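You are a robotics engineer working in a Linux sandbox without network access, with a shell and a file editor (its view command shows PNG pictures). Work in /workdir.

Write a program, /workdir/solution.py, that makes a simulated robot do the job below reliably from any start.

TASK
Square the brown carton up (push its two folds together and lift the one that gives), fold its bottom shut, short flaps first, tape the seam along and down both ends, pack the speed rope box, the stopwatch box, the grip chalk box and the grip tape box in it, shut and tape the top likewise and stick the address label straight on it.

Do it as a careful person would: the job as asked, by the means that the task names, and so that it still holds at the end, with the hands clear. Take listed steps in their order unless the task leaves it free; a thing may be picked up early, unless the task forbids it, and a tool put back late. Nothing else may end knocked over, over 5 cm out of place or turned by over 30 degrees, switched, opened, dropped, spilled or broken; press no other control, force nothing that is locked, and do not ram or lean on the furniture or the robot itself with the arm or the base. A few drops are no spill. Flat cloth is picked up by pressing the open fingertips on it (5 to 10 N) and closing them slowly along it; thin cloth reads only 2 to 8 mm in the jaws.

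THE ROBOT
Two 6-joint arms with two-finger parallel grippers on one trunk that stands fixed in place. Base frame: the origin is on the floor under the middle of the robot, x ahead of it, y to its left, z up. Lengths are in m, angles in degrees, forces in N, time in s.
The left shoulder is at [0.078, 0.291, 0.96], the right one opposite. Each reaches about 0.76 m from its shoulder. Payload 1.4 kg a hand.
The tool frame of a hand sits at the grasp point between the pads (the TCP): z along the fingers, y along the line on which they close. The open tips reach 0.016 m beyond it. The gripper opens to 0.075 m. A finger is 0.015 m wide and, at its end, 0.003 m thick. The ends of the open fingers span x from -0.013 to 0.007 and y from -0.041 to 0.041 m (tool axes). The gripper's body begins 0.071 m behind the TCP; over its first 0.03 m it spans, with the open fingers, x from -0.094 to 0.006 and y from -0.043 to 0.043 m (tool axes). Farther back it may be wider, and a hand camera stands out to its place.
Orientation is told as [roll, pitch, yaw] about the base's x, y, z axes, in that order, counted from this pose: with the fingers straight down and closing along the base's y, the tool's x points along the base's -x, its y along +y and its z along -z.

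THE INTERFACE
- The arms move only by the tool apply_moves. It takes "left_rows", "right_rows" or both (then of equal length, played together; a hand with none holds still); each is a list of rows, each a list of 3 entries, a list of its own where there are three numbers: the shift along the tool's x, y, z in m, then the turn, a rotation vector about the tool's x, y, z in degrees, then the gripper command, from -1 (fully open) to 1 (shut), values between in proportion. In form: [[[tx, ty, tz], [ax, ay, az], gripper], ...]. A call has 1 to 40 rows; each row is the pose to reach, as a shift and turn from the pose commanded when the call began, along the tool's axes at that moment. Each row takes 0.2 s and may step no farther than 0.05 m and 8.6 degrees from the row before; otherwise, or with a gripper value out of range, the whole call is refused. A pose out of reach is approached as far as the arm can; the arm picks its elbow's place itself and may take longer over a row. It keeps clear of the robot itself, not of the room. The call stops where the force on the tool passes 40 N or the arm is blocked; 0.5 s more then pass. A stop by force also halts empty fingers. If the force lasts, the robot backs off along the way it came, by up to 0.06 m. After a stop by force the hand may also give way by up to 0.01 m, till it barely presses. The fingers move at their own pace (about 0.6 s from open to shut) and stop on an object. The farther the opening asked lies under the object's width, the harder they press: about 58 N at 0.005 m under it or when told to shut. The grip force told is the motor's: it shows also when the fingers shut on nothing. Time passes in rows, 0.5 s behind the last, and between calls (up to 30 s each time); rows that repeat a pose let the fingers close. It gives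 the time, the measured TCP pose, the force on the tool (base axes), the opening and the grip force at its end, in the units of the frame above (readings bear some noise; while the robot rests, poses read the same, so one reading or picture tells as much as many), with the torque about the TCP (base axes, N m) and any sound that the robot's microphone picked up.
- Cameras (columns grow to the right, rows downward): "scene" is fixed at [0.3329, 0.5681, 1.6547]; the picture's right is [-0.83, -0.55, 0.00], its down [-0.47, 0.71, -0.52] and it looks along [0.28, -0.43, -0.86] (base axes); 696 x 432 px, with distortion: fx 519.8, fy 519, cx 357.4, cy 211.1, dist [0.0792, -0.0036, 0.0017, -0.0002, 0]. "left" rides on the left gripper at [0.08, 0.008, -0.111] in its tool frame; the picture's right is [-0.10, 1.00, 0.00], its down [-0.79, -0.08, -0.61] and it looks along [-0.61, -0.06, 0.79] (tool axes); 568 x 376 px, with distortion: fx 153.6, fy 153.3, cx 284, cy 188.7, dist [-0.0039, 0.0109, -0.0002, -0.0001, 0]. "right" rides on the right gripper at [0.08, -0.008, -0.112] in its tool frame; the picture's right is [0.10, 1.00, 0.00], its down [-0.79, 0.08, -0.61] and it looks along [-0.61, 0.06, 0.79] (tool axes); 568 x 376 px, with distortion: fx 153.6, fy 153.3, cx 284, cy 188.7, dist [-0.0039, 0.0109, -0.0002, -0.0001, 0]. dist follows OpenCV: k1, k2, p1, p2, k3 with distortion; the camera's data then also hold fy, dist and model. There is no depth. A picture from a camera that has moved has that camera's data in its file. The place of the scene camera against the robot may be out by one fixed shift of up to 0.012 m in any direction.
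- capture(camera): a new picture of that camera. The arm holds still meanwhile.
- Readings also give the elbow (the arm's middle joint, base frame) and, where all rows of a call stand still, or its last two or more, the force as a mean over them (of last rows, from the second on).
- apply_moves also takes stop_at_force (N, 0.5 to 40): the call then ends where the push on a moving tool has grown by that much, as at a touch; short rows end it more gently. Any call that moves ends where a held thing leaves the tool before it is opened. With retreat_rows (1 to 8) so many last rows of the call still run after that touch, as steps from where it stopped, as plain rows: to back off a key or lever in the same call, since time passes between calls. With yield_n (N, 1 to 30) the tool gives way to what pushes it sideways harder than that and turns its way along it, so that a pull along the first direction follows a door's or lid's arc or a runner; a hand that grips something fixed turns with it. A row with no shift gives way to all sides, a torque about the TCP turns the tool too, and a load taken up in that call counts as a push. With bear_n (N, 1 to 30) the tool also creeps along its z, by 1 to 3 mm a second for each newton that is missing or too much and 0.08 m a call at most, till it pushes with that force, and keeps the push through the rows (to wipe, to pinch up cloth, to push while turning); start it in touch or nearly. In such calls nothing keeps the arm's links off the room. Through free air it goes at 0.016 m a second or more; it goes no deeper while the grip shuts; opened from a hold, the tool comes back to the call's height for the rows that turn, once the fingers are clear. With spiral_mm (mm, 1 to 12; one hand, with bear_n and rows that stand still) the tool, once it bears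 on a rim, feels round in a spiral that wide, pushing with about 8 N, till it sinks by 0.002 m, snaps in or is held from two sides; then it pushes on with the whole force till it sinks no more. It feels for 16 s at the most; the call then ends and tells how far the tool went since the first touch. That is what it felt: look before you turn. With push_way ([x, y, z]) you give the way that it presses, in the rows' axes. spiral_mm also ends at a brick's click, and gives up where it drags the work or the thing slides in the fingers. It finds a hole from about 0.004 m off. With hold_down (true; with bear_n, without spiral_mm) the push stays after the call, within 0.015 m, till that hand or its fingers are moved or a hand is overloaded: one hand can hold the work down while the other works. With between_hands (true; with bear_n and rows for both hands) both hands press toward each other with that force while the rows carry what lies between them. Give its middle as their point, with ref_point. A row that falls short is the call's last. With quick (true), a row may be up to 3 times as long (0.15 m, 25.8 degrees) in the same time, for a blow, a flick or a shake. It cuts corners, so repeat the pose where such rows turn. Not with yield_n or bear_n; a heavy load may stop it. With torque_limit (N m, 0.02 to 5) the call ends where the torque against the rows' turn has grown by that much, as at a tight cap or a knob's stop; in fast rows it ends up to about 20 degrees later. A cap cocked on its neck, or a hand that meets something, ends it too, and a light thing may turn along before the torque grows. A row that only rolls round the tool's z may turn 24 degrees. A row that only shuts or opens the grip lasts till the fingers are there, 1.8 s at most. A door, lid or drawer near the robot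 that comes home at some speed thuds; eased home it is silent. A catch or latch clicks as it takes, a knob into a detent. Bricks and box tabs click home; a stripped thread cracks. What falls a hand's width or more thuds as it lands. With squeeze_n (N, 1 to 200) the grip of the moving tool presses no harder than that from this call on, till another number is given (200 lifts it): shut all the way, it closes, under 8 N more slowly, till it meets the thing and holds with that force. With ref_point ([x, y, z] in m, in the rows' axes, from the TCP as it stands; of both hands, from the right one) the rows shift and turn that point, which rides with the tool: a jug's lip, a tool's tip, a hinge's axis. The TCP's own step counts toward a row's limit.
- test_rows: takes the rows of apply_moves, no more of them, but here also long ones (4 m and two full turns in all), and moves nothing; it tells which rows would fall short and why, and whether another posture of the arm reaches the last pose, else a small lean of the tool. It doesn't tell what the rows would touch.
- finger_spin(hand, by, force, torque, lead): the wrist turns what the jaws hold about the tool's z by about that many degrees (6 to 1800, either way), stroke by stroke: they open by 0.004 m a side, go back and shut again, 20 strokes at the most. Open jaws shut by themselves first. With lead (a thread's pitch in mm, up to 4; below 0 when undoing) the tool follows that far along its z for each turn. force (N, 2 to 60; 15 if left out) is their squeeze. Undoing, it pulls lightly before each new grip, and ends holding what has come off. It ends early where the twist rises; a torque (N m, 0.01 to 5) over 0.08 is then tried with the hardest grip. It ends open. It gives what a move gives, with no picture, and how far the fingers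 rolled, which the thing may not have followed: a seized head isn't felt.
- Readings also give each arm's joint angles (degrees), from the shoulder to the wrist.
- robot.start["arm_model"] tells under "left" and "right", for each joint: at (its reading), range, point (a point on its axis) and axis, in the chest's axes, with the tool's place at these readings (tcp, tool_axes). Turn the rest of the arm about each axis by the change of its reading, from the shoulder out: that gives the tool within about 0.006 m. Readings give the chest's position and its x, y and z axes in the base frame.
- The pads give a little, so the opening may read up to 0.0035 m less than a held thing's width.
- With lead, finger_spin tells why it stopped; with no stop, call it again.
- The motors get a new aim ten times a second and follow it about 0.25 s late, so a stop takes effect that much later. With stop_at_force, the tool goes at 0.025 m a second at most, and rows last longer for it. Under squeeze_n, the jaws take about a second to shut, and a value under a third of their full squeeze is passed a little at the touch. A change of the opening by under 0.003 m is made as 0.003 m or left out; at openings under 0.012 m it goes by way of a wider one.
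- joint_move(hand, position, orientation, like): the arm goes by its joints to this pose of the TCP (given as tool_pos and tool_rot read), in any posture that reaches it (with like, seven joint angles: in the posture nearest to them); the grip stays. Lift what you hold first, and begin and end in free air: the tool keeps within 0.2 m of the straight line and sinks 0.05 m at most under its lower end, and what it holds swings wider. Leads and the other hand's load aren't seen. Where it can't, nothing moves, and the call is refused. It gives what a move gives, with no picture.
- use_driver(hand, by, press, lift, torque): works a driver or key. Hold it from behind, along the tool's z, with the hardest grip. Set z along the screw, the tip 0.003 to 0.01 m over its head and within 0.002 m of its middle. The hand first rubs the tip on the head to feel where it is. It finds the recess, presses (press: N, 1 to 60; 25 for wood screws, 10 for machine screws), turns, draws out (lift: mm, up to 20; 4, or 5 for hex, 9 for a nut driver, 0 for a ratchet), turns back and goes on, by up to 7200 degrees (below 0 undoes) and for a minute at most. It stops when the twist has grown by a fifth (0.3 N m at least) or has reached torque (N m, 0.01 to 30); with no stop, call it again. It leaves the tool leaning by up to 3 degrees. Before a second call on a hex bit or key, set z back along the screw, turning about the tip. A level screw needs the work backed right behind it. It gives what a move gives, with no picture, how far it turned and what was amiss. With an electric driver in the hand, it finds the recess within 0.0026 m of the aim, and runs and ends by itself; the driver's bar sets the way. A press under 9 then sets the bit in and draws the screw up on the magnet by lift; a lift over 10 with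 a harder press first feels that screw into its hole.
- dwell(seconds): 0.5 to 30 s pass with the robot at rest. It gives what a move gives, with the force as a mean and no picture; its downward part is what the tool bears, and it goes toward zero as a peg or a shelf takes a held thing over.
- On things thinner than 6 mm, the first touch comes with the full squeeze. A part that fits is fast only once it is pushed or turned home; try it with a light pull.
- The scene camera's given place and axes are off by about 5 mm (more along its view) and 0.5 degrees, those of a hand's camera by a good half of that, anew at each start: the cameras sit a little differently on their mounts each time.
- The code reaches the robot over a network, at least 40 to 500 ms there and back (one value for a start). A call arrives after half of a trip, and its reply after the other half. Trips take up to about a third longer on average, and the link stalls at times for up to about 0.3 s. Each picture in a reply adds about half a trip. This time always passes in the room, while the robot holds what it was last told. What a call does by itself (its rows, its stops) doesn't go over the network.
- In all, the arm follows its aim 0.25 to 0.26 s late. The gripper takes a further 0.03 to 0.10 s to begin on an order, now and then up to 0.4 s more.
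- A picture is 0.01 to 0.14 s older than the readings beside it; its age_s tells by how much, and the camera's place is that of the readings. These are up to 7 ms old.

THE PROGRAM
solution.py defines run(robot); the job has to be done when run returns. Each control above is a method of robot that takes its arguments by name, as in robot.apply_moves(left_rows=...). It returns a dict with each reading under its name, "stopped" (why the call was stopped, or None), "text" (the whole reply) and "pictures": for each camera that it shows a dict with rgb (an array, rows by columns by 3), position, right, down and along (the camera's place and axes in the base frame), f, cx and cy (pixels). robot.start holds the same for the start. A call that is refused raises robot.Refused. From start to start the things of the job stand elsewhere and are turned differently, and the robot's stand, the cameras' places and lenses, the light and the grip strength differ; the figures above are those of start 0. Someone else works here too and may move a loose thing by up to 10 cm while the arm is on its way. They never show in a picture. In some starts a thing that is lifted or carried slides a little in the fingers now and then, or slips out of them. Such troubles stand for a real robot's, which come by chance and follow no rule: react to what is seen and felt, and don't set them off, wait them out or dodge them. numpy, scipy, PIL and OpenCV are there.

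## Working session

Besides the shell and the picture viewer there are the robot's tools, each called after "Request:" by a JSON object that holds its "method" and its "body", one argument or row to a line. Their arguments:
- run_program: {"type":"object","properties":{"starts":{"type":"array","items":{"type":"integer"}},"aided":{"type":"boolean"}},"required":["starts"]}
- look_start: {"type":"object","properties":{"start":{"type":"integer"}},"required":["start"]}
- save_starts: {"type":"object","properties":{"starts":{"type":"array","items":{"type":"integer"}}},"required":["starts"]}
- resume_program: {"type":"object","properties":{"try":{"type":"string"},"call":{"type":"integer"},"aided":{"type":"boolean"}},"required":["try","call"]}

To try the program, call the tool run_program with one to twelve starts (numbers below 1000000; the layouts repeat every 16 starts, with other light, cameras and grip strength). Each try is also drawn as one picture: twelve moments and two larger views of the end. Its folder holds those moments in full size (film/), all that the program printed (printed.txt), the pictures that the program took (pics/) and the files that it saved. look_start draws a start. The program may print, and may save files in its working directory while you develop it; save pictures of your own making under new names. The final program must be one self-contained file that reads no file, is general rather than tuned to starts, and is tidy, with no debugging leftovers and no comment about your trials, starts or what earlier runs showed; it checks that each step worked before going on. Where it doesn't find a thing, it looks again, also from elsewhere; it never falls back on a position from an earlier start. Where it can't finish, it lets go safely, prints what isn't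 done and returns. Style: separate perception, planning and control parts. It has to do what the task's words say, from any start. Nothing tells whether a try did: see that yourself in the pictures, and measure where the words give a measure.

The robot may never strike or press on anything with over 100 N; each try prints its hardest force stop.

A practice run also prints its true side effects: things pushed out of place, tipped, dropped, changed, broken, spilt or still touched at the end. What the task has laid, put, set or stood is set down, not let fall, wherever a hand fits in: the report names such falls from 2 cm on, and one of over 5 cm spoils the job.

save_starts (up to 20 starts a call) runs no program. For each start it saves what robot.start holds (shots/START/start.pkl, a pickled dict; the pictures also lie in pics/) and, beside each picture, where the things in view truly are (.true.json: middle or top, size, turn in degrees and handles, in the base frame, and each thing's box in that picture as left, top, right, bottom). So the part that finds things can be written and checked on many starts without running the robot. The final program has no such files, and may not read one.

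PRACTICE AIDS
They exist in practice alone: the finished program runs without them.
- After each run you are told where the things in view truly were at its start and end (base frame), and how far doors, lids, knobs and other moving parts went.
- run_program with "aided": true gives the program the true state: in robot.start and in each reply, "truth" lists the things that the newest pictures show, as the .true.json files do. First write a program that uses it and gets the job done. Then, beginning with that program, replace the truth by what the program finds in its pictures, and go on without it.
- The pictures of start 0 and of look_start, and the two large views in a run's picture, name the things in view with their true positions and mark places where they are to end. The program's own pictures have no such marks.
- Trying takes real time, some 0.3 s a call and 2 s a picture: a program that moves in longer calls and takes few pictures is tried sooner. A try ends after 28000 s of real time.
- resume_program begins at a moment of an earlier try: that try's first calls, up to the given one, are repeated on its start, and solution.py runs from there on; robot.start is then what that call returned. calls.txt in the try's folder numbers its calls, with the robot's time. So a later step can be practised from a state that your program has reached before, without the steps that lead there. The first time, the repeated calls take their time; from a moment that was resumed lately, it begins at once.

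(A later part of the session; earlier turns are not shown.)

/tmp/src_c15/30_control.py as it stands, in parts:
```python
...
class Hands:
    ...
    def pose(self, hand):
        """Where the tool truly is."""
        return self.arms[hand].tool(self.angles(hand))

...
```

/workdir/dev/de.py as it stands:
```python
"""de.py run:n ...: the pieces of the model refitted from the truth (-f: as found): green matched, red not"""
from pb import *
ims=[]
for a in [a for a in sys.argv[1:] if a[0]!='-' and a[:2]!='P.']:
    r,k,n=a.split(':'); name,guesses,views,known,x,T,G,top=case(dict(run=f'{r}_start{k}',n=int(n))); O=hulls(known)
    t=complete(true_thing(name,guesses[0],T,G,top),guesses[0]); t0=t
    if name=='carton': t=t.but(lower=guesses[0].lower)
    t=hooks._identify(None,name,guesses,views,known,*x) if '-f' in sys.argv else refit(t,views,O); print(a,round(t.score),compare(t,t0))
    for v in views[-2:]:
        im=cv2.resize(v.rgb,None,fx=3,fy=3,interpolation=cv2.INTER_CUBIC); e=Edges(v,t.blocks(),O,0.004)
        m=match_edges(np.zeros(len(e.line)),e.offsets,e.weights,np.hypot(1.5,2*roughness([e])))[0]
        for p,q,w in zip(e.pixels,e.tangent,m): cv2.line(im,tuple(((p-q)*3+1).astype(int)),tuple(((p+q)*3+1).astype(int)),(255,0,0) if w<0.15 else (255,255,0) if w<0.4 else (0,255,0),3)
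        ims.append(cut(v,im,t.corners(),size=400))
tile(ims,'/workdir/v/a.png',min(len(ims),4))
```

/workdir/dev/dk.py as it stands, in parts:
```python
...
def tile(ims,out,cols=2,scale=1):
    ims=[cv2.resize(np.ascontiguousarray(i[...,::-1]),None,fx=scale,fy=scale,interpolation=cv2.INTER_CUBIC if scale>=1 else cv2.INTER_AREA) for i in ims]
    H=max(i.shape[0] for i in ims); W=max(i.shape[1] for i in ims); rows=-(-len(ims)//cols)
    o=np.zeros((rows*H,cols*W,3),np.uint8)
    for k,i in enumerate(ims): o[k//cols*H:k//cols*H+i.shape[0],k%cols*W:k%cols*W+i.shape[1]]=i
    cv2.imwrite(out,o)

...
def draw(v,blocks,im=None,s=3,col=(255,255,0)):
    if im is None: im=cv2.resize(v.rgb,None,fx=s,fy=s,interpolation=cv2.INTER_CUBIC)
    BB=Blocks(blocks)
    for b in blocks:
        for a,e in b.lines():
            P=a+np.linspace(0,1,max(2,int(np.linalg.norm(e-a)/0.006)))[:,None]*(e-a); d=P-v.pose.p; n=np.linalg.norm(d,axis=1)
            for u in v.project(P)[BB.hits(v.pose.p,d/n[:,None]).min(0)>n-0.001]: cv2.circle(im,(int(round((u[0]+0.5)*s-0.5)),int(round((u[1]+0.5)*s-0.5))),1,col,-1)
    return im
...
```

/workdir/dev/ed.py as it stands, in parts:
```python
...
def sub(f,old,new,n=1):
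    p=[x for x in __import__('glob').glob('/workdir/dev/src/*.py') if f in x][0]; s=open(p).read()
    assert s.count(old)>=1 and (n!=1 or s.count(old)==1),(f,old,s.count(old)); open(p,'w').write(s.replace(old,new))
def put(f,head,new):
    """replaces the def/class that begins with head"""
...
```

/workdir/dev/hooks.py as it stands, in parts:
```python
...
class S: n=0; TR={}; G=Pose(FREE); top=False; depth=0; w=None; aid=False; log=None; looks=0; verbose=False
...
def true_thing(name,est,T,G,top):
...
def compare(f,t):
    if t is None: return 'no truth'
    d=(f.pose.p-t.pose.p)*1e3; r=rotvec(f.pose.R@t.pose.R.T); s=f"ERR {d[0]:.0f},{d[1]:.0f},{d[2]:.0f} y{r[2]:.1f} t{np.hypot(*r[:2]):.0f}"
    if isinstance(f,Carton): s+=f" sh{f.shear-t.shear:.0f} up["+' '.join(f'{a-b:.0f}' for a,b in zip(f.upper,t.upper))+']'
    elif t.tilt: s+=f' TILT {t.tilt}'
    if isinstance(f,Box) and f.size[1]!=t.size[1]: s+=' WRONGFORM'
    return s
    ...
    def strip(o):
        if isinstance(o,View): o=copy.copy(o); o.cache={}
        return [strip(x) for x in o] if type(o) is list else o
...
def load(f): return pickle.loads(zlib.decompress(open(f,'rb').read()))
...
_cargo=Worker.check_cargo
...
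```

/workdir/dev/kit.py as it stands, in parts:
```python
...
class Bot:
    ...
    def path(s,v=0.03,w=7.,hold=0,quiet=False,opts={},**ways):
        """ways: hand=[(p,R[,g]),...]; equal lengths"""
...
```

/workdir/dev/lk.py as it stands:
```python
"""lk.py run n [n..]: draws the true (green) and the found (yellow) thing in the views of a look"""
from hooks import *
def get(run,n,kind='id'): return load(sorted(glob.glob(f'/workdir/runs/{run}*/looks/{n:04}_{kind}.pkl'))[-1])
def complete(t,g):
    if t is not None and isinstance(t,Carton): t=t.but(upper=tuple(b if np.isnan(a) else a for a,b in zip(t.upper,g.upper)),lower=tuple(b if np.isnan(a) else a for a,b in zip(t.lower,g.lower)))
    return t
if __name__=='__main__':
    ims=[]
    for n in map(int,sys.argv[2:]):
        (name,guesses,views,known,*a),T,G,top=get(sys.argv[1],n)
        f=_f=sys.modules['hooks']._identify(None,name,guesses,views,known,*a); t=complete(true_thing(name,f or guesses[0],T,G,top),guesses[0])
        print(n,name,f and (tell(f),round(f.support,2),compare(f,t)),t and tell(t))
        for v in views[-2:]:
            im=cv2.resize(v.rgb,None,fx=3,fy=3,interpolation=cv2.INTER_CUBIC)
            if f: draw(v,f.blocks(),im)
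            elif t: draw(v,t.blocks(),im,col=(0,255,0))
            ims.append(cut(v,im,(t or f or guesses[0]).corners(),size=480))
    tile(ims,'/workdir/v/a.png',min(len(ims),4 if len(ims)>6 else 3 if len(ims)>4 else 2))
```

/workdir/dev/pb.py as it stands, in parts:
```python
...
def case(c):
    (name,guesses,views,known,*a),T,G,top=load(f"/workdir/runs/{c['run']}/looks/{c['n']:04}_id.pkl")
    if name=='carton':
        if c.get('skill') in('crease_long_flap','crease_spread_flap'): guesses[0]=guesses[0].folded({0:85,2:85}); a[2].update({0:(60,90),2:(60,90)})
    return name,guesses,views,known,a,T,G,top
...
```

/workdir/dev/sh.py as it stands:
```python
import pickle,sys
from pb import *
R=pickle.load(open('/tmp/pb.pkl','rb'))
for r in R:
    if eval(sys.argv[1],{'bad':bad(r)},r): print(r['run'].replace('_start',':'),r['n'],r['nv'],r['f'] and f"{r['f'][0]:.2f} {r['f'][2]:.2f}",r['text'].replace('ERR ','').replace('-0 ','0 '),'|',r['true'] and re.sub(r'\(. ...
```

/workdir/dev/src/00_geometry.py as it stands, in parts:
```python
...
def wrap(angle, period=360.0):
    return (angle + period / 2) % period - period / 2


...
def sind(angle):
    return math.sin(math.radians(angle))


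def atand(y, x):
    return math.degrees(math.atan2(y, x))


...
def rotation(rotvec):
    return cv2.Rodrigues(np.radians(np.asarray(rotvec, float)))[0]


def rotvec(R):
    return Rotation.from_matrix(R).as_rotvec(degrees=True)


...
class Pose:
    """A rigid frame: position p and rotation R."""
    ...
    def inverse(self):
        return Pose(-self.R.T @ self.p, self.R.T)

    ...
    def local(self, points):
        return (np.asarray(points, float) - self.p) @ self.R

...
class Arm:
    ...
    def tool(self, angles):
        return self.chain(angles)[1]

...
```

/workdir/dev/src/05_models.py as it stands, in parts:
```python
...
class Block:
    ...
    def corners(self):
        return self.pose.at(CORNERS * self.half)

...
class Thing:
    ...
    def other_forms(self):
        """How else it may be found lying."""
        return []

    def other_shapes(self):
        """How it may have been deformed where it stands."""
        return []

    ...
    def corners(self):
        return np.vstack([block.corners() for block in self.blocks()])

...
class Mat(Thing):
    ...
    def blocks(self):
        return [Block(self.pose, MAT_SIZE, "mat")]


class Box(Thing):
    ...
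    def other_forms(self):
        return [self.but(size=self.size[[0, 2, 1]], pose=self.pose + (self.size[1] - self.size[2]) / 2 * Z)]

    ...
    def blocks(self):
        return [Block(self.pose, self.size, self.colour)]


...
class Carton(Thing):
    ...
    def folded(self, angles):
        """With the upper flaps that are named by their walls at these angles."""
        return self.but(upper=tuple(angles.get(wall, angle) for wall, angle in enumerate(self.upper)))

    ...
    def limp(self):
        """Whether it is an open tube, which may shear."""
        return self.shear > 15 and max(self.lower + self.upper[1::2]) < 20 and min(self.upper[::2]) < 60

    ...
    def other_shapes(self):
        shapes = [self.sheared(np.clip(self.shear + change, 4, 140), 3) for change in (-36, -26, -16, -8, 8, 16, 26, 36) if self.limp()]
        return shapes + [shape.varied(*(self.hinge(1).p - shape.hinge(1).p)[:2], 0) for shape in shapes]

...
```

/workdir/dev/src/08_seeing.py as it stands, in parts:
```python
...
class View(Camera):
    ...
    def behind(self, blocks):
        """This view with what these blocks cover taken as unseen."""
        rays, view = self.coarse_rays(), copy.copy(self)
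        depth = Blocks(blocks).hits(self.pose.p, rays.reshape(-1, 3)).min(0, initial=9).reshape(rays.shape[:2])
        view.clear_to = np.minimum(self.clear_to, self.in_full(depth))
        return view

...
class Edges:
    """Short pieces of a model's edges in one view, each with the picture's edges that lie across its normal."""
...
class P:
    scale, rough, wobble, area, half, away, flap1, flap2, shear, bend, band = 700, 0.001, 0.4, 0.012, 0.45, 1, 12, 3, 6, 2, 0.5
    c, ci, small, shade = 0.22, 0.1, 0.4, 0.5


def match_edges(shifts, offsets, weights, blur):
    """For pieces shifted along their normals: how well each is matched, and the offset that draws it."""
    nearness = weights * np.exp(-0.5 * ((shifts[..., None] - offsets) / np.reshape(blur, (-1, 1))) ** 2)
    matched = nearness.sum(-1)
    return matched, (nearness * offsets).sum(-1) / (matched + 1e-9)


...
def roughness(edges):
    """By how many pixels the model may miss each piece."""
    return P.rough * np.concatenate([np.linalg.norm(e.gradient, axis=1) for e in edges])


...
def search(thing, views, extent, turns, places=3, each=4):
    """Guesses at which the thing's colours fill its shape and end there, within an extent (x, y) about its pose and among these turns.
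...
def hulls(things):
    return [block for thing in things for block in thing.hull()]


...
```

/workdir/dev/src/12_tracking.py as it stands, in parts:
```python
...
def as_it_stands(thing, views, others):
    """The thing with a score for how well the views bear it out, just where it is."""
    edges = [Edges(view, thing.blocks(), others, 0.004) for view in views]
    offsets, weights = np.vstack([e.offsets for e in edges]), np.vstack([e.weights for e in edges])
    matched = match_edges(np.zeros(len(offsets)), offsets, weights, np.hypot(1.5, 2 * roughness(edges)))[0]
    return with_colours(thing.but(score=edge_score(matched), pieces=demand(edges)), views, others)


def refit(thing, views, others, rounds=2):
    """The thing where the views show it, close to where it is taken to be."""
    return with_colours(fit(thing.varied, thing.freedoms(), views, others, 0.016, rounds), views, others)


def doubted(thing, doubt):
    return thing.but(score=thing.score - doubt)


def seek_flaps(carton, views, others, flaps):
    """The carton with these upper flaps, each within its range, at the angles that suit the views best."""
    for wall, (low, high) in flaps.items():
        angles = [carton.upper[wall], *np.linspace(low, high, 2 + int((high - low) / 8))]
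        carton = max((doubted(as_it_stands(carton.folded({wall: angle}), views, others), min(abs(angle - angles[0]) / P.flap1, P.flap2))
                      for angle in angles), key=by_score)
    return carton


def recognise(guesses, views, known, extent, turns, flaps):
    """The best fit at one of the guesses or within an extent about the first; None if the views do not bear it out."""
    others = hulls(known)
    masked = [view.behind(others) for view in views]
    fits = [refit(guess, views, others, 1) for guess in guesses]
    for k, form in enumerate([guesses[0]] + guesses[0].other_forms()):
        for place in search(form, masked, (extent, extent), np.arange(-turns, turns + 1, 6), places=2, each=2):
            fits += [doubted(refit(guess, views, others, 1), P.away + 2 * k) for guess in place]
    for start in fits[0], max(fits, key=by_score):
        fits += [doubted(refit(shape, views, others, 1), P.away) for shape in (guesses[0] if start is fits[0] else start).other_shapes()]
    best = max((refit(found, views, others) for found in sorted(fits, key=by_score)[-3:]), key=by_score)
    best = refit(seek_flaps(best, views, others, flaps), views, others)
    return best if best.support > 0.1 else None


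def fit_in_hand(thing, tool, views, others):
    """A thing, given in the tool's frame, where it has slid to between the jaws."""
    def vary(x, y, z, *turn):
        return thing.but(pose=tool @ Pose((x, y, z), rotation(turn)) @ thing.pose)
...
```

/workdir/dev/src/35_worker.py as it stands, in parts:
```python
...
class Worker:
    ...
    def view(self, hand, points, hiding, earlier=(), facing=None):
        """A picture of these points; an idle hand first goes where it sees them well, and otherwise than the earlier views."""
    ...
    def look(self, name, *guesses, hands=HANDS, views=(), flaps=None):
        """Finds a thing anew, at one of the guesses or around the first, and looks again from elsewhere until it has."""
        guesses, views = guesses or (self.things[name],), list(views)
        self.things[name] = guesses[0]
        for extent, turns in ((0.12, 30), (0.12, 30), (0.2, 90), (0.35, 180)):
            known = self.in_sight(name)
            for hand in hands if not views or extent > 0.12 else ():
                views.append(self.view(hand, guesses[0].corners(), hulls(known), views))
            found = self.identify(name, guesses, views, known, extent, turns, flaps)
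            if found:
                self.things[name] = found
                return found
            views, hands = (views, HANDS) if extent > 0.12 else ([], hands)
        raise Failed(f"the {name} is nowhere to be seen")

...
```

```bash
cd /workdir/dev; export OMP_NUM_THREADS=1 OPENBLAS_NUM_THREADS=1; cat > /tmp/q.py <<'EOF'
import sys; sys.path.insert(0,'/workdir/dev')
from pb import *
for a in ('103:11:98','103:9:192','102:6:90'):
    r,k,n=a.split(':'); name,guesses,views,known,x,T,G,top=case(dict(run=f'{r}_start{k}',n=int(n))); O=hulls(known); t=true_thing(name,guesses[0],T,G,top)
    for g in guesses[:2]:
        f=refit(g,views,O,1); print(a,g.limp(),compare(g,t)[:36],'->',compare(f,t)[:36],round(f.score))
EOF
python /tmp/q.py; python de.py 103:14:597 103:11:514 103:12:395 103:4:519 -f; grep -n "~597\|~599" -B3 -A3 ../runs/103_start14/trace.txt | cut -c1-150
```

```text
103:11:98 True ERR 0,0,-21 y0.0 t0 sh0 up[0 0 0 0] -> ERR -1,-5,-15 y-0.2 t0 sh6 up[-0 -0  31
103:9:192 True ERR -4,-12,11 y-0.4 t0 sh-6 up[0 0 0 -> ERR -1,-5,11 y-0.3 t0 sh-3 up[-1 1 - 37
103:9:192 False ERR -4,-75,-60 y-0.4 t0 sh-83 up[0 0 -> ERR -7,-66,-62 y-0.8 t0 sh-84 up[0 0 -20
102:6:90 True ERR -40,-43,-31 y18.5 t0 sh-33 up[0  -> ERR -36,-50,-34 y18.2 t0 sh-36 up[-0 -65
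102:6:90 False ERR -38,-50,-60 y18.5 t0 sh-56 up[0  -> ERR -34,-46,-59 y22.5 t0 sh-55 up[0  -79
103:14:597 19 ERR -32,11,-6 y1.0 t0 TILT 90 WRONGFORM
103:11:514 8 ERR -6,16,0 y0.5 t0
103:12:395 11 ERR 11,-1,0 y0.2 t0
103:4:519 6 ERR -3,7,0 y-15.7 t0
183-    591 1439s ferry grip tape box (0.435,0.038,0.745) y0
184-     591 1439s drag_box grip tape box (0.435,0.038,0.745) y0
185-        ~593 grip tape box 1v (0.716,0.141,0.743) y70 sup0.76 ERR 1,-1,0 y0.2 t0 TILT 90 0.2s 
186:        ~597 grip tape box 1v (0.683,0.154,0.737) y71 sup0.74 ERR -32,12,-6 y0.9 t0 TILT 90 WRONGFORM 0.2s 
187-    597 1453s ferry grip tape box (0.435,0.038,0.745) y0
188-     597 1453s drag_box grip tape box (0.435,0.038,0.745) y0
189:        ~599 grip tape box 1v (0.682,0.155,0.737) y71 sup0.77 ERR -33,13,-6 y0.9 t0 TILT 90 WRONGFORM 0.2s 
190-        ~603 grip tape box 1v (0.587,0.152,0.737) y71 sup0.71 ERR 1,1,0 y0.8 t0 TILT 180 0.2s 
191-    603 1468s ferry grip tape box (0.435,0.038,0.739) y0
192-       ~606 grip tape box 1v (0.588,0.152,0.737) y71 sup0.71 ERR 2,2,0 y0.8 t0 TILT 180 0.2s 
```

View /workdir/v/a.png

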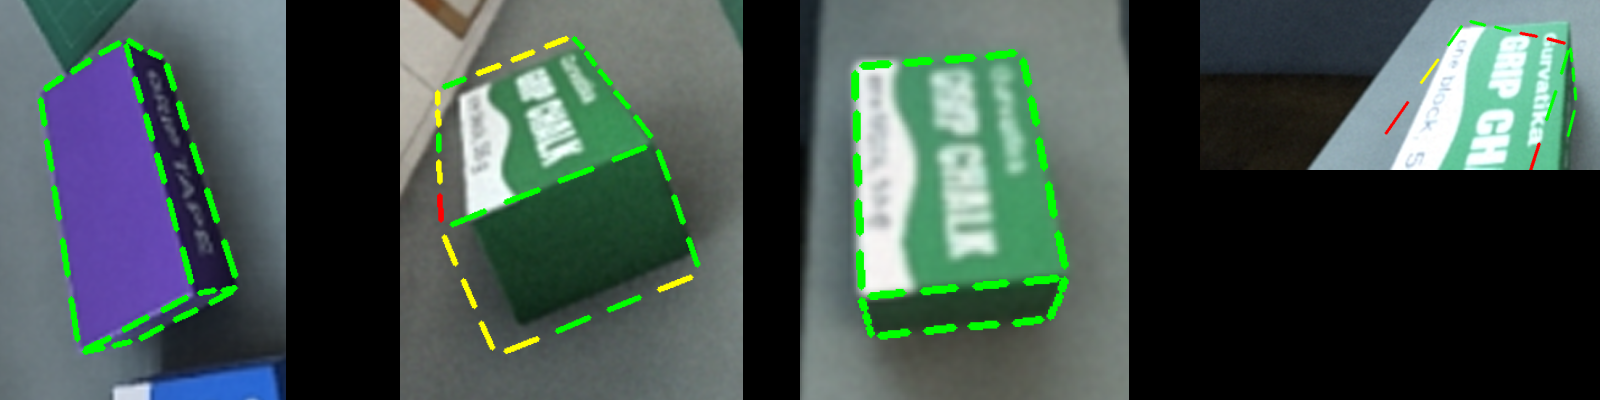

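```bash
cd /workdir/dev; export OMP_NUM_THREADS=1 OPENBLAS_NUM_THREADS=1; cat > /tmp/e.py <<'EOF'
import sys; sys.path.insert(0,'/workdir/dev')
from ed import *
put('12_','def seek_flaps','''def seek_flaps(carton, views, others, flaps):
    """The carton with these upper flaps, each within its range, at the angles that suit the views best."""
    before = carton.upper
    for _ in range(2):
        for wall, (low, high) in flaps.items():
            angles = [before[wall], *np.linspace(low, high, 2 + int((high - low) / 8))]
            carton = max((doubted(as_it_stands(carton.folded({wall: angle}), views, others), min(abs(angle - before[wall]) / P.flap1, P.flap2))
                          for angle in angles), key=by_score)
        if abs(np.subtract(carton.upper, before)).max() < 20:
            break
    return carton
''')
put('12_','def recognise','''def recognise(guesses, views, known, extent, turns, flaps):
    """The best fit at one of the guesses or within an extent about the first; None if the views do not bear it out."""
    first, others = guesses[0], hulls(known)
    masked = [view.behind(others) for view in views]

    def tried(things, doubt):
        return [doubted(refit(thing, views, others, 1), doubt) for thing in things]

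    fits = tried(guesses, 0) + tried(first.other_shapes(), 1)
    for k, form in enumerate([first] + first.other_forms()):
        for place in search(form, masked, (extent, extent), np.arange(-turns, turns + 1, 6), places=2, each=2):
            fits += tried(place, 1 + 2 * k)
    fits += tried(max(fits, key=by_score).other_shapes(), 1)
    best = max((refit(found, views, others) for found in sorted(fits, key=by_score)[-3:]), key=by_score)
    if flaps:
        best = refit(seek_flaps(best, views, others, flaps), views, others)
    return best if best.support > best.SUPPORT * (1.4 if len(views) == 1 else 0.9) and best.filled > 0.3 else None
''')
sub('08_','1, 12, 3, 6, 2, 0.5','1, 8, 6, 6, 2, 0.5')
sub('35_','''            for hand in hands if not views or extent > 0.12 else ():
                views.append(self.view(hand, guesses[0].corners(), hulls(known), views))
''','''            if not views or extent > 0.12:
                idle = [hand for hand in hands if self.idle(hand)]
                for hand in [*hands, *idle * (len(idle) < len(hands))]:
                    views.append(self.view(hand, guesses[0].corners(), hulls(known), views))
''')
EOF
python /tmp/e.py; cat ih2.py | head -30; ls ../runs/10[0-3]*/looks/*cargo.pkl | wc -l; grep -n "def label_grasp" -A22 src/20_gestures.py; grep -n "GRASP =" src/*.py; (python pb.py "run>'103' or n%3==0" > /tmp/pb.out; python sh.py bad >> /tmp/pb.out) &
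```

```text
from lk import *
for n in map(int,sys.argv[2:]):
    (name,thing,tool,views,known),T,G,top=get(sys.argv[1],n,'cargo')
    f=fit_in_hand(thing,tool,views,hulls(known)); t=T['red tape gun']
    for tag,g in (('before',thing),('fit',f),('nominal',thing.but(pose=GUN_TAPING_GRASP.inverse()))):
        P=tool@g.pose
        print(n,tag,'centre',np.round(P.local(G.at(t['centre']))*1e3),'handle',np.round(P.local(G.at(t['handles'][0]))*1e3),'tilt',round(math.degrees(math.acos(P.R[2,2])),1),t['tilt'],'yaw',round(P.yaw,1),t['yaw']+G.yaw)
    print(P.R.round(2),G.p,G.yaw)
111
310:def label_grasp(incline):
311-    return at_tip(vec(-0.03, 0, 0), axes((cosd(incline), 0, -sind(incline)), -Y))
312-
313-
314-class Packing:
315-    """The rope lies along the carton's left wall; the other boxes stand crosswise beside it, the lowest one last and in the middle.
316-
317-    What is packed is given by name, in the carton's frame."""
318-
319-    ORDER = ROPE, CHALK, TAPE, WATCH = "speed rope box", "grip chalk box", "grip tape box", "stopwatch box"
320-    PLACES = dict(zip(ORDER, ((-0.012, 0.008, 0), (0.037, -0.023, -90), (-0.037, -0.031, -90), (0, -0.033, -90))))
321-    FLOOR, TIPS = -0.043, -0.011
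322-
323-    def __init__(self, carton, packed=None):
324-        self.frame, self.packed = carton.pose, packed or {}
325-        self.level = max([0.036] + [box.corners()[:, 2].max() - self.FLOOR for box in self.packed.values()])
326-
327-    @classmethod
328-    def grasp(cls, box):
329-        """Off the box's middle, so that the hand passes between the spread flaps."""
330-        return box_grasp(box, -0.045, 0.014, 8) if box.name == cls.ROPE else box_grasp(box, cls.PLACES[box.name][1] - cls.TIPS, 0.012, -9)
331-
332-    def room_beside_rope(self):
src/20_gestures.py:280:GUN_CARRYING_GRASP = Pose((-0.058, -0.0177, -0.005), from_rpy(0, -30, 0))
src/20_gestures.py:281:GUN_TAPING_GRASP = Pose((-0.062, -0.0177, -0.005), from_rpy(0, 20, 180))
```

```bash
cd /workdir/dev; export OMP_NUM_THREADS=1 OPENBLAS_NUM_THREADS=1; cat > cb.py <<'EOF'
"""cb.py kind [-d k ...]: in-hand fits on the dumps"""
from pb import *
F=sorted(glob.glob('/workdir/runs/10[1-9]*/looks/*cargo.pkl')+glob.glob('/workdir/runs/1[1-9]*/looks/*cargo.pkl')); kind=sys.argv[1]; ims=[]; show=[int(a) for a in sys.argv[2:] if a.isdigit()]; k=-1
for fn in F:
    (name,thing,tool,views,known),T,G,top=load(fn)
    if kind not in name: continue
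    k+=1
    if show and k not in show: continue
    f=fit_in_hand(thing,tool,views,hulls(known)); t=T.get({'tape gun':'red tape gun'}.get(name,name)); tag=re.sub(r'.*runs/|_start|/looks/0?|_cargo.pkl',':',fn).strip(':')
    d=thing.pose.inverse()@f.pose; s=f"{k} {tag} s{f.support:.2f} f{getattr(f,'filled',0):.2f} moved{np.round((f.pose.p-thing.pose.p)*1e3).astype(int)} r{np.round(rotvec(f.pose.R@thing.pose.R.T)).astype(int)}"
    if t:
        P_=tool@f.pose; c=G.at(t['centre'])
        if name=='tape gun':
            a,b=P_.local(c),P_.local(G.at(t['handles'][0])); e=a-b; s+=f" true{np.round((a+(0.002,0,-0.002))*1e3).astype(int)} pitch{-atand(e[2],e[0]):.0f} yaw{wrap(t['yaw']+G.yaw-P_.yaw):.0f}"
        else: s+=f" true{np.round((c-P_.p)*1e3).astype(int)} yaw{wrap(t['yaw']+G.yaw+90*('label' in name)-P_.yaw,180):.0f} tilt{math.degrees(math.acos(P_.R[2,2]))-t['tilt']:.0f}"
    print(s)
    if show:
        for v in views:
            im=cv2.resize(v.rgb,None,fx=3,fy=3,interpolation=cv2.INTER_CUBIC); g=f.but(pose=tool@f.pose); draw(v,g.blocks(),im); ims.append(cut(v,im,g.corners(),pad=25,size=400))
if ims: tile(ims,'/workdir/v/a.png',min(len(ims),3 if 'label' in kind else 4))
EOF
python cb.py gun; python cb.py label;  python cb.py box | awk 'NR%3==0'; python cb.py label 0 5 9 >/dev/null
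```

```text
0 101:0:259 s0.38 f0.33 moved[2 1 3] r[ 0 -2  0] true[-2  1  0] pitch-1 yaw-6
1 101:0:577 s0.33 f0.33 moved[3 1 2] r[ 0 -1  0] true[-4  1  1] pitch-1 yaw-4
2 101:0:614 s0.35 f0.33 moved[3 1 3] r[ 0 -2  0] true[-4  1  0] pitch-2 yaw-7
3 101:0:651 s0.33 f0.33 moved[2 1 2] r[ 0 -1  0] true[-5  1 -1] pitch-1 yaw-5
4 101:1:250 s0.38 f0.32 moved[1 0 1] r[ 0 -1  0] true[-4  1  0] pitch-1 yaw-6
5 101:1:602 s0.39 f0.35 moved[1 0 1] r[0 0 0] true[-5  2  2] pitch-1 yaw-5
6 101:1:642 s0.34 f0.32 moved[2 0 2] r[ 0 -1  0] true[-4  2  1] pitch-1 yaw-6
7 102:10:236 s0.35 f0.34 moved[0 0 1] r[0 0 0] true[-5  0  1] pitch0 yaw2
8 102:2:238 s0.34 f0.33 moved[3 0 3] r[ 0 -1  0] true[-5  0  2] pitch0 yaw-0
9 102:4:367 s0.42 f0.33 moved[1 0 0] r[0 0 0] true[-4  2 -3] pitch0 yaw-2
10 102:5:235 s0.27 f0.33 moved[3 0 3] r[ 0 -1  0] true[-5  1 -1] pitch-0 yaw-3
11 102:5:534 s0.23 f0.33 moved[3 0 2] r[ 0 -1  0] true[-5  2  0] pitch-0 yaw-2
12 102:6:254 s0.35 f0.31 moved[2 0 2] r[ 0 -1  0] true[-6  1  0] pitch-0 yaw-1
13 102:7:265 s0.29 f0.33 moved[3 0 2] r[ 0 -1  0] true[-5  1 -1] pitch-0 yaw-3
14 102:7:684 s0.29 f0.34 moved[3 0 2] r[ 0 -1  0] true[-4  2  1] pitch0 yaw-2
15 102:9:242 s0.31 f0.33 moved[3 0 3] r[ 0 -2  0] true[-7  0 -4] pitch2 yaw9
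16 103:11:279 s0.25 f0.29 moved[3 0 4] r[ 0 -2  0] true[-4  2  4] pitch-1 yaw-5
17 103:11:325 s0.24 f0.28 moved[5 0 5] r[ 0 -2  0] true[-6  2 -1] pitch2 yaw9
18 103:11:374 s0.29 f0.28 moved[2 0 5] r[ 0 -3  0] true[-3  2  4] pitch-2 yaw-11
19 103:11:864 s0.29 f0.29 moved[4 0 1] r[0 0 0] true[-5  2  2] pitch1 yaw3
20 103:11:910 s0.29 f0.28 moved[3 0 5] r[ 0 -3  0] true[-5  3  6] pitch-2 yaw-9
21 103:12:257 s0.31 f0.30 moved[2 0 2] r[ 0 -1  0] true[-3  0  1] pitch-1 yaw-4
22 103:14:314 s0.34 f0.30 moved[1 0 1] r[ 0 -1  0] true[-4  2 -1] pitch-1 yaw-4
23 103:14:363 s0.38 f0.30 moved[1 0 1] r[ 0 -1  0] true[-5  1 -1] pitch-0 yaw-3
24 103:14:409 s0.35 f0.30 moved[2 0 2] r[ 0 -1  0] true[-3  1 -1] pitch-1 yaw-6
25 103:14:828 s0.29 f0.30 moved[0 1 5] r[ 0 -4  0] true[-4  2  3] pitch-4 yaw-28
26 103:15:253 s0.31 f0.28 moved[3 0 3] r[ 0 -2  0] true[-3  0 -1] pitch-2 yaw-11
27 103:15:300 s0.38 f0.28 moved[1 0 2] r[ 0 -1  0] true[-3  1 -1] pitch-2 yaw-8
28 103:15:665 s0.39 f0.28 moved[2 0 2] r[ 0 -1  0] true[-5  0  0] pitch-1 yaw-8
29 103:15:713 s0.36 f0.29 moved[2 0 2] r[ 0 -1  0] true[-3  0 -5] pitch-2 yaw-9
30 103:4:288 s0.32 f0.29 moved[2 0 2] r[ 0 -1  0] true[-3  0 -6] pitch2 yaw7
31 103:4:364 s0.33 f0.30 moved[2 0 2] r[ 0 -1  0] true[-4  2 -4] pitch0 yaw2
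32 103:4:752 s0.29 f0.30 moved[2 0 2] r[ 0 -1  0] true[-3  2 -4] pitch2 yaw12
0 101:1:702 s0.40 f0.00 moved[-1  1 -5] r[-1 -2  0] true[ 5 -2 -4] yaw-3 tilt-4
1 102:5:597 s0.02 f0.00 moved[-2  0  0] r[ 0 -1  0] true[ 159 -135  -55] yaw-20 tilt36
2 102:7:741 s0.00 f0.00 moved[0 0 0] r[0 0 0] true[ 142 -173  -55] yaw17 tilt36
3 103:11:966 s0.17 f0.00 moved[-1  1  0] r[ 0 -1  0] true[ 1 -2 -1] yaw0 tilt-3
4 103:11:984 s0.16 f0.00 moved[-1  0  0] r[ 0 -1  0] true[ 2 -2  0] yaw0 tilt-4
5 103:11:1004 s0.08 f0.00 moved[0 0 0] r[0 0 0] true[ 1 -1 -2] yaw1 tilt-6
6 103:14:883 s0.54 f0.00 moved[ 1  1 -3] r[-1 -2  0] true[ 6  1 -4] yaw-2 tilt-4
7 103:15:764 s0.60 f0.00 moved[-2  1  2] r[-1 -2  0] true[ 1 -2 -1] yaw-2 tilt-3
8 103:4:806 s0.38 f0.00 moved[-2  1 -2] r[-1 -2  0] true[ 3 -4 -2] yaw-3 tilt-4
2 101:0:452 s0.52 f0.54 moved[-7  0 -3] r[0 0 0] true[-2  1  3] yaw1 tilt-0
5 101:1:396 s0.49 f0.49 moved[-4  0 -2] r[0 1 0] true[-2  1  1] yaw1 tilt-1
8 102:2:348 s0.23 f0.38 moved[-6  0 -2] r[ 0 -1  0] true[-2  1  0] yaw-1 tilt1
11 102:2:485 s0.60 f0.52 moved[-3  0  0] r[0 0 0] true[-2  0  2] yaw0 tilt0
14 102:2:631 s0.56 f0.77 moved[-3  0 -2] r[0 1 0] true[-1  1  1] yaw0 tilt-2
17 102:2:745 s0.55 f0.38 moved[-1  0  0] r[0 0 0] true[-2 -1  3] yaw1 tilt-2
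20 102:4:571 s0.62 f0.79 moved[-2  0  1] r[0 6 0] true[-1  1  2] yaw0 tilt-1
23 102:4:718 s0.71 f0.47 moved[-4  0 -2] r[0 0 0] true[-1  2  3] yaw-0 tilt1
26 102:5:344 s0.28 f0.45 moved[-1  0 -2] r[0 1 0] true[0 3 3] yaw1 tilt1
29 102:5:443 s0.54 f0.46 moved[-1  0  0] r[0 1 0] true[-2  0  1] yaw-0 tilt0
32 102:6:425 s0.59 f0.51 moved[-5  0 -2] r[0 0 0] true[-1  0  2] yaw-0 tilt-1
35 102:6:567 s0.59 f0.47 moved[-4  0  1] r[0 0 0] true[-2  2  3] yaw0 tilt-1
38 102:7:440 s0.55 f0.48 moved[ 0  0 -1] r[0 1 0] true[-3  1  1] yaw0 tilt-0
41 102:7:591 s0.55 f0.44 moved[-1  0  0] r[0 0 0] true[-2  2  4] yaw-1 tilt-0
44 102:9:457 s0.57 f0.53 moved[-3  0  0] r[0 0 0] true[-3  1  1] yaw-0 tilt-1
47 102:9:602 s0.52 f0.46 moved[-1  0  0] r[0 5 0] true[-2  1  3] yaw0 tilt1
50 103:11:674 s0.55 f0.48 moved[-1 -1  1] r[0 0 0] true[-2 -1  2] yaw-0 tilt-0
53 103:12:417 s0.52 f0.41 moved[-2  0  2] r[0 3 0] true[-2  2  2] yaw-0 tilt-0
56 103:14:523 s0.24 f0.39 moved[-7  0 -3] r[0 1 0] true[-1  0 10] yaw-0 tilt-1
59 103:14:711 s0.59 f0.45 moved[-2  0  1] r[0 1 0] true[-2 -1  1] yaw-2 tilt0
62 103:15:500 s0.54 f0.46 moved[-4  0  0] r[0 0 0] true[-3  1  1] yaw-0 tilt-1
65 103:4:552 s0.56 f0.44 moved[-3  0  0] r[0 1 0] true[-1  1  2] yaw-0 tilt-1
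```

View /workdir/v/a.png

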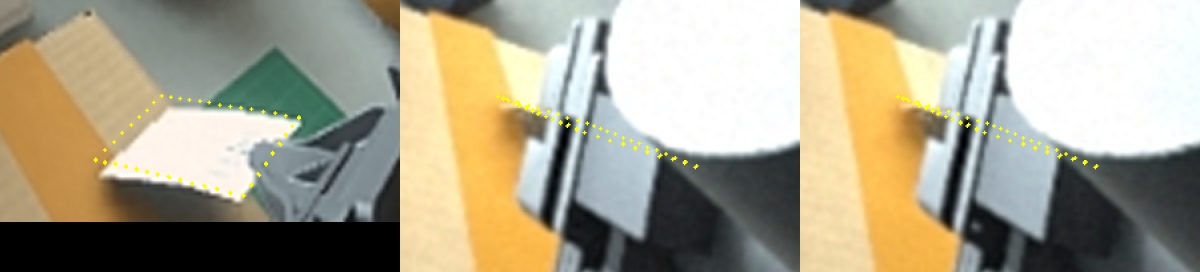

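```bash
cd /workdir/dev; export OMP_NUM_THREADS=1 OPENBLAS_NUM_THREADS=1; sed -i 's/pad=25,size=400/pad=25,size=520/; s/3 if .label. in kind else 4/3/' cb.py; python cb.py gun 7 25 17 >/dev/null; cat /tmp/pb.out | cut -c1-140
```

```text
(no output)
```

View /workdir/v/a.png

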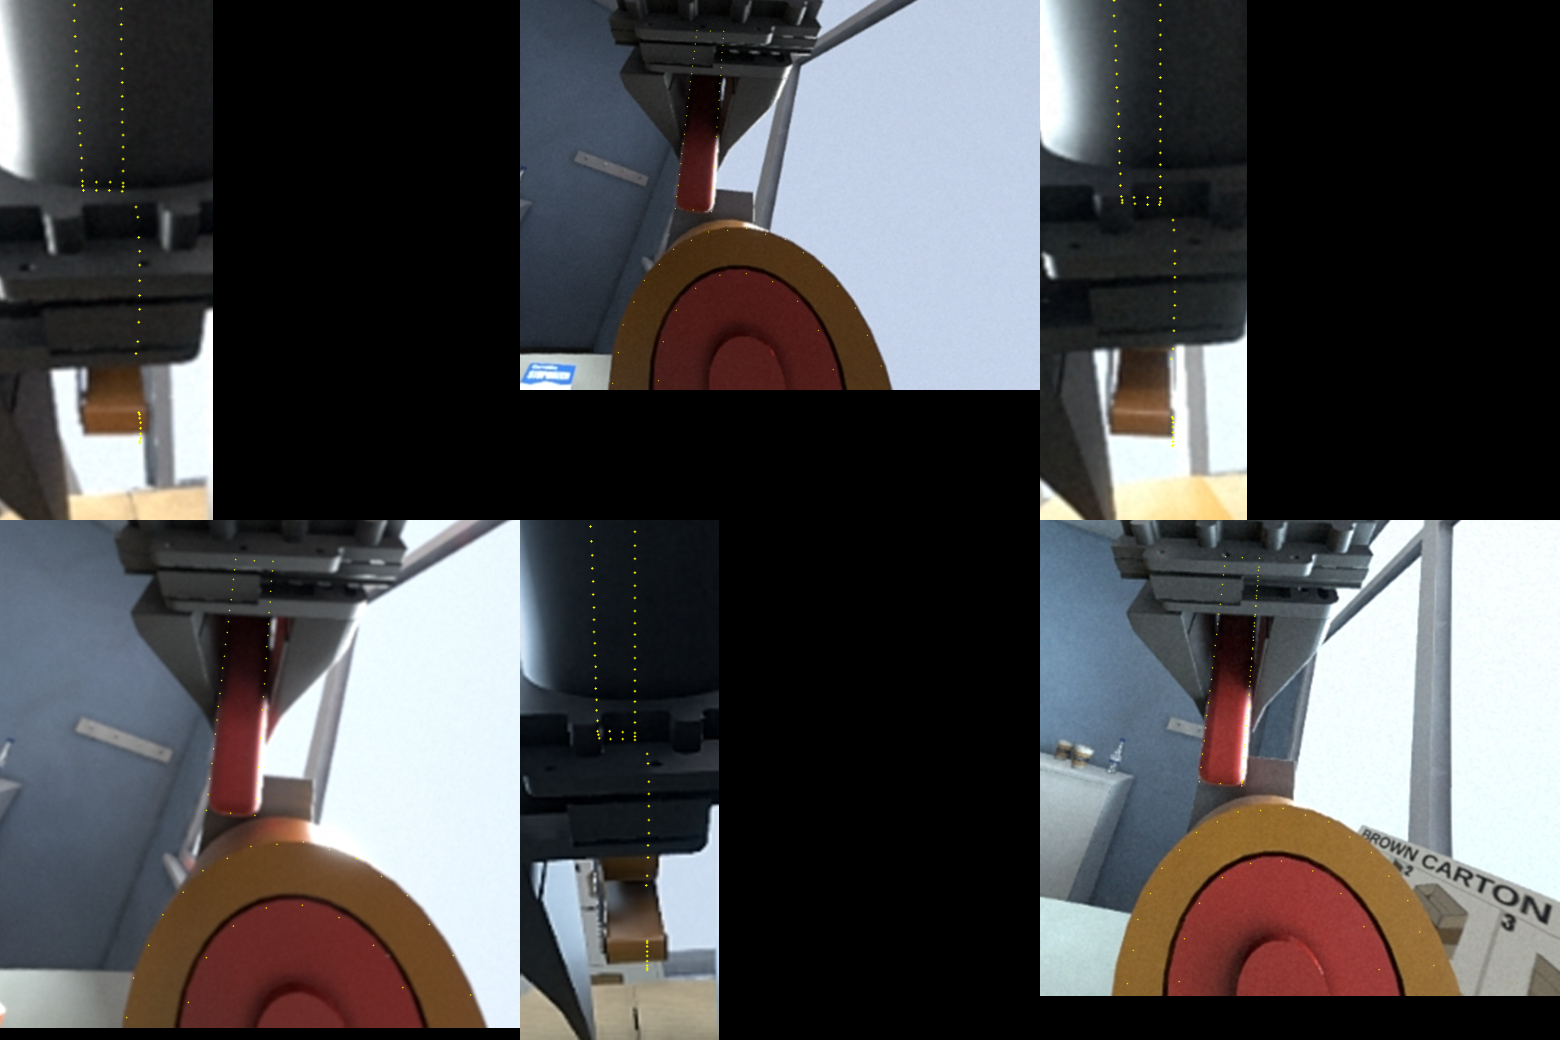

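```bash
cd /workdir/dev; export OMP_NUM_THREADS=1 OPENBLAS_NUM_THREADS=1; cat > /tmp/g.py <<'EOF'
import sys; sys.path.insert(0,'/workdir/dev')
from pb import *
F=sorted(glob.glob('/workdir/runs/10[1-9]*/looks/*cargo.pkl')); D=[d for d in map(load,F) if d[0][0]=='tape gun']
def res(f,tool,T,G):
    t=T['red tape gun']; P_=tool@f.pose; a,b=P_.local(G.at(t['centre'])),P_.local(G.at(t['handles'][0])); e=a-b; p=atand(e[2],e[0])
    return [a[0]*1e3+2,a[1]*1e3,a[2]*1e3-2,p,(a[2]-0.002+0.141*sind(p))*1e3]
def bench(tag,fn):
    R=np.array([res(f:=fn(thing,tool,views,hulls(known)),tool,T,G)+[getattr(f,'support',0)] for (name,thing,tool,views,known),T,G,top in D]); print(tag.ljust(22),'mean',R.mean(0).round(1),'sd',R.std(0).round(1),'max',abs(R-R.mean(0)).max(0).round(0)); return R
bench('nominal',lambda th,*a:th.but(pose=GUN_TAPING_GRASP.inverse()))
bench('now',fit_in_hand)
def mk(spread,use=(0,1),parts=None,rounds=2):
    def fn(th,tool,views,O):
        th=th.but(pose=GUN_TAPING_GRASP.inverse())
        if parts: th=th.but(PARTS=parts)
        g=GUN_TAPING_GRASP.p
        def vary(x,y,z,*turn): return th.but(pose=tool@th.pose@Pose(g+(x,y,z),rotation(turn))@Pose(-g))
        f=fit(vary,spread,[views[k] for k in use],O,0.016,rounds); return f.but(pose=tool.inverse()@f.pose)
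    return fn
P0=Gun.PARTS; roller=(Block,(0.141,-0.05,-0.001),(0.026,0.026,0.048),'tape')
bench('tight',mk((0.004,0.001,0.0015,0.7,5,0.7)))
bench('tight own',mk((0.004,0.001,0.0015,0.7,5,0.7),(1,)))
bench('tight roller',mk((0.004,0.001,0.0015,0.7,5,0.7),(0,1),P0[:3]+[roller]))
bench('left roller',mk((0.002,0.001,0.0015,0.7,5,0.7),(0,),P0[:3]+[roller]))
bench('tight r3',mk((0.004,0.001,0.0015,0.7,5,0.7),rounds=4))
for d1,d2 in ((0.104,0.072),(0.108,0.074),(0.104,0.076)):
    bench(f'd {d1} {d2}',mk((0.004,0.001,0.0015,0.7,5,0.7),(1,),[P0[0],(Disc,P0[1][1],(d1,d1,0.048),'tape'),(Disc,P0[2][1],(d2,d2,0.048),'red'),P0[3]]))
EOF
python /tmp/g.py; cat /tmp/pb.out | cut -c1-140
```

```text
nominal                mean [-1.2  1.  -1.6 -0.8 -3.4  0.6] sd [1.3 0.8 2.4 1.3 4.6 0. ] max [ 3.  2.  6.  4. 12.  0.]
now                    mean [-4.2  1.3 -0.2  0.5  1.1  0.3] sd [1.  0.7 2.6 1.3 5.  0. ] max [ 2.  2.  6.  4. 13.  0.]
tight                  mean [-3.7  1.2 -0.3  0.5  0.8  0.3] sd [0.9 0.7 2.6 1.5 5.5 0.1] max [ 2.  2.  6.  4. 14.  0.]
tight own              mean [-3.7  1.2 -0.5  0.3  0.4  0.3] sd [0.9 0.7 2.5 1.3 4.8 0.1] max [ 2.  2.  6.  4. 14.  0.]
tight roller           mean [-3.7  1.2 -1.6 -0.8 -3.4  0.3] sd [0.9 0.7 1.8 1.2 3.4 0.1] max [ 2.  2.  4.  5. 14.  0.]
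left roller            mean [-1.2  1.  -1.7 -0.9 -3.9  0.1] sd [1.4 0.8 2.  1.3 4.  0.1] max [ 3.  2.  6.  5. 14.  0.]
tight r3               mean [-3.6  1.2 -0.4  0.4  0.5  0.3] sd [0.9 0.7 2.5 1.5 5.3 0.1] max [ 2.  2.  6.  4. 14.  0.]
d 0.104 0.072          mean [-3.7  1.2 -0.5  0.3  0.4  0.3] sd [0.9 0.7 2.5 1.3 4.8 0.1] max [ 2.  2.  6.  4. 14.  0.]
d 0.108 0.074          mean [-3.7  1.2 -0.5  0.3  0.4  0.3] sd [0.9 0.7 2.5 1.3 4.8 0.1] max [ 2.  2.  6.  4. 14.  0.]
d 0.104 0.076          mean [-3.7  1.2 -0.5  0.3  0.4  0.3] sd [0.9 0.7 2.5 1.3 4.8 0.1] max [ 2.  2.  6.  4. 14.  0.]
```

```bash
cd /workdir/dev; export OMP_NUM_THREADS=1 OPENBLAS_NUM_THREADS=1; cat >> dk.py <<'EOF'
def pieces(v,blocks,O,s=3):
    im=cv2.resize(np.where(v.clear_to[...,None]<0.15,v.rgb//3+np.uint8([0,0,60]),v.rgb),None,fx=s,fy=s,interpolation=cv2.INTER_CUBIC); e=Edges(v,blocks,O,0.004)
    m=match_edges(np.zeros(len(e.line)),e.offsets,e.weights,np.hypot(1.5,2*roughness([e])))[0]
    for p,q,w in zip(e.pixels,e.tangent,m): cv2.line(im,tuple(((p-q)*s+1).astype(int)),tuple(((p+q)*s+1).astype(int)),(255,0,0) if w<0.15 else (255,255,0) if w<0.4 else (0,255,0),2)
    return im
EOF
sed -i 's/im=cv2.resize(v.rgb,None,fx=3,fy=3,interpolation=cv2.INTER_CUBIC); g=f.but(pose=tool@f.pose); draw(v,g.blocks(),im)/g=f.but(pose=tool@f.pose); im=pieces(v,g.blocks(),hulls(known))/' cb.py; python cb.py gun 7 17 >/dev/null; grep -n "def picture" -A16 src/30_control.py;  cat /tmp/pb.out | cut -c1-140
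```

```text
78:    def picture(self, hand):
79-        """A view from a hand's camera, with the robot's own parts marked in it."""
80-        view, arm, other = View(self.call("capture", camera=hand)["pictures"][hand], hand), self.arms[hand], OTHER[hand]
81-        view.angles, view.pose = self.angles(hand) - arm.offsets, self.pose(hand) @ arm.mount
82-        view.hidden = gripper_mask(view, arm, self.opening(hand))
83-        own = arm_balls(arm, self.angles(hand), self.opening(hand))[-11:]
84-        view.mark_robot(np.vstack([own, arm_balls(self.arms[other], self.angles(other), self.opening(other))]))
85-        return view
86-
87-    # ---- motion
88-
89-    def aim_at_rest(self, hand):
90-        self.lead[hand], self.trim[hand], self.push[hand] = np.zeros((3, 6))
91-        self.aim[hand] = self.angles(hand)
92-
93-    def order(self, hand, angles, wrench):
94-        """The readings to ask for, friction aside, to stand at these angles with this wrench; and the friction there."""
```

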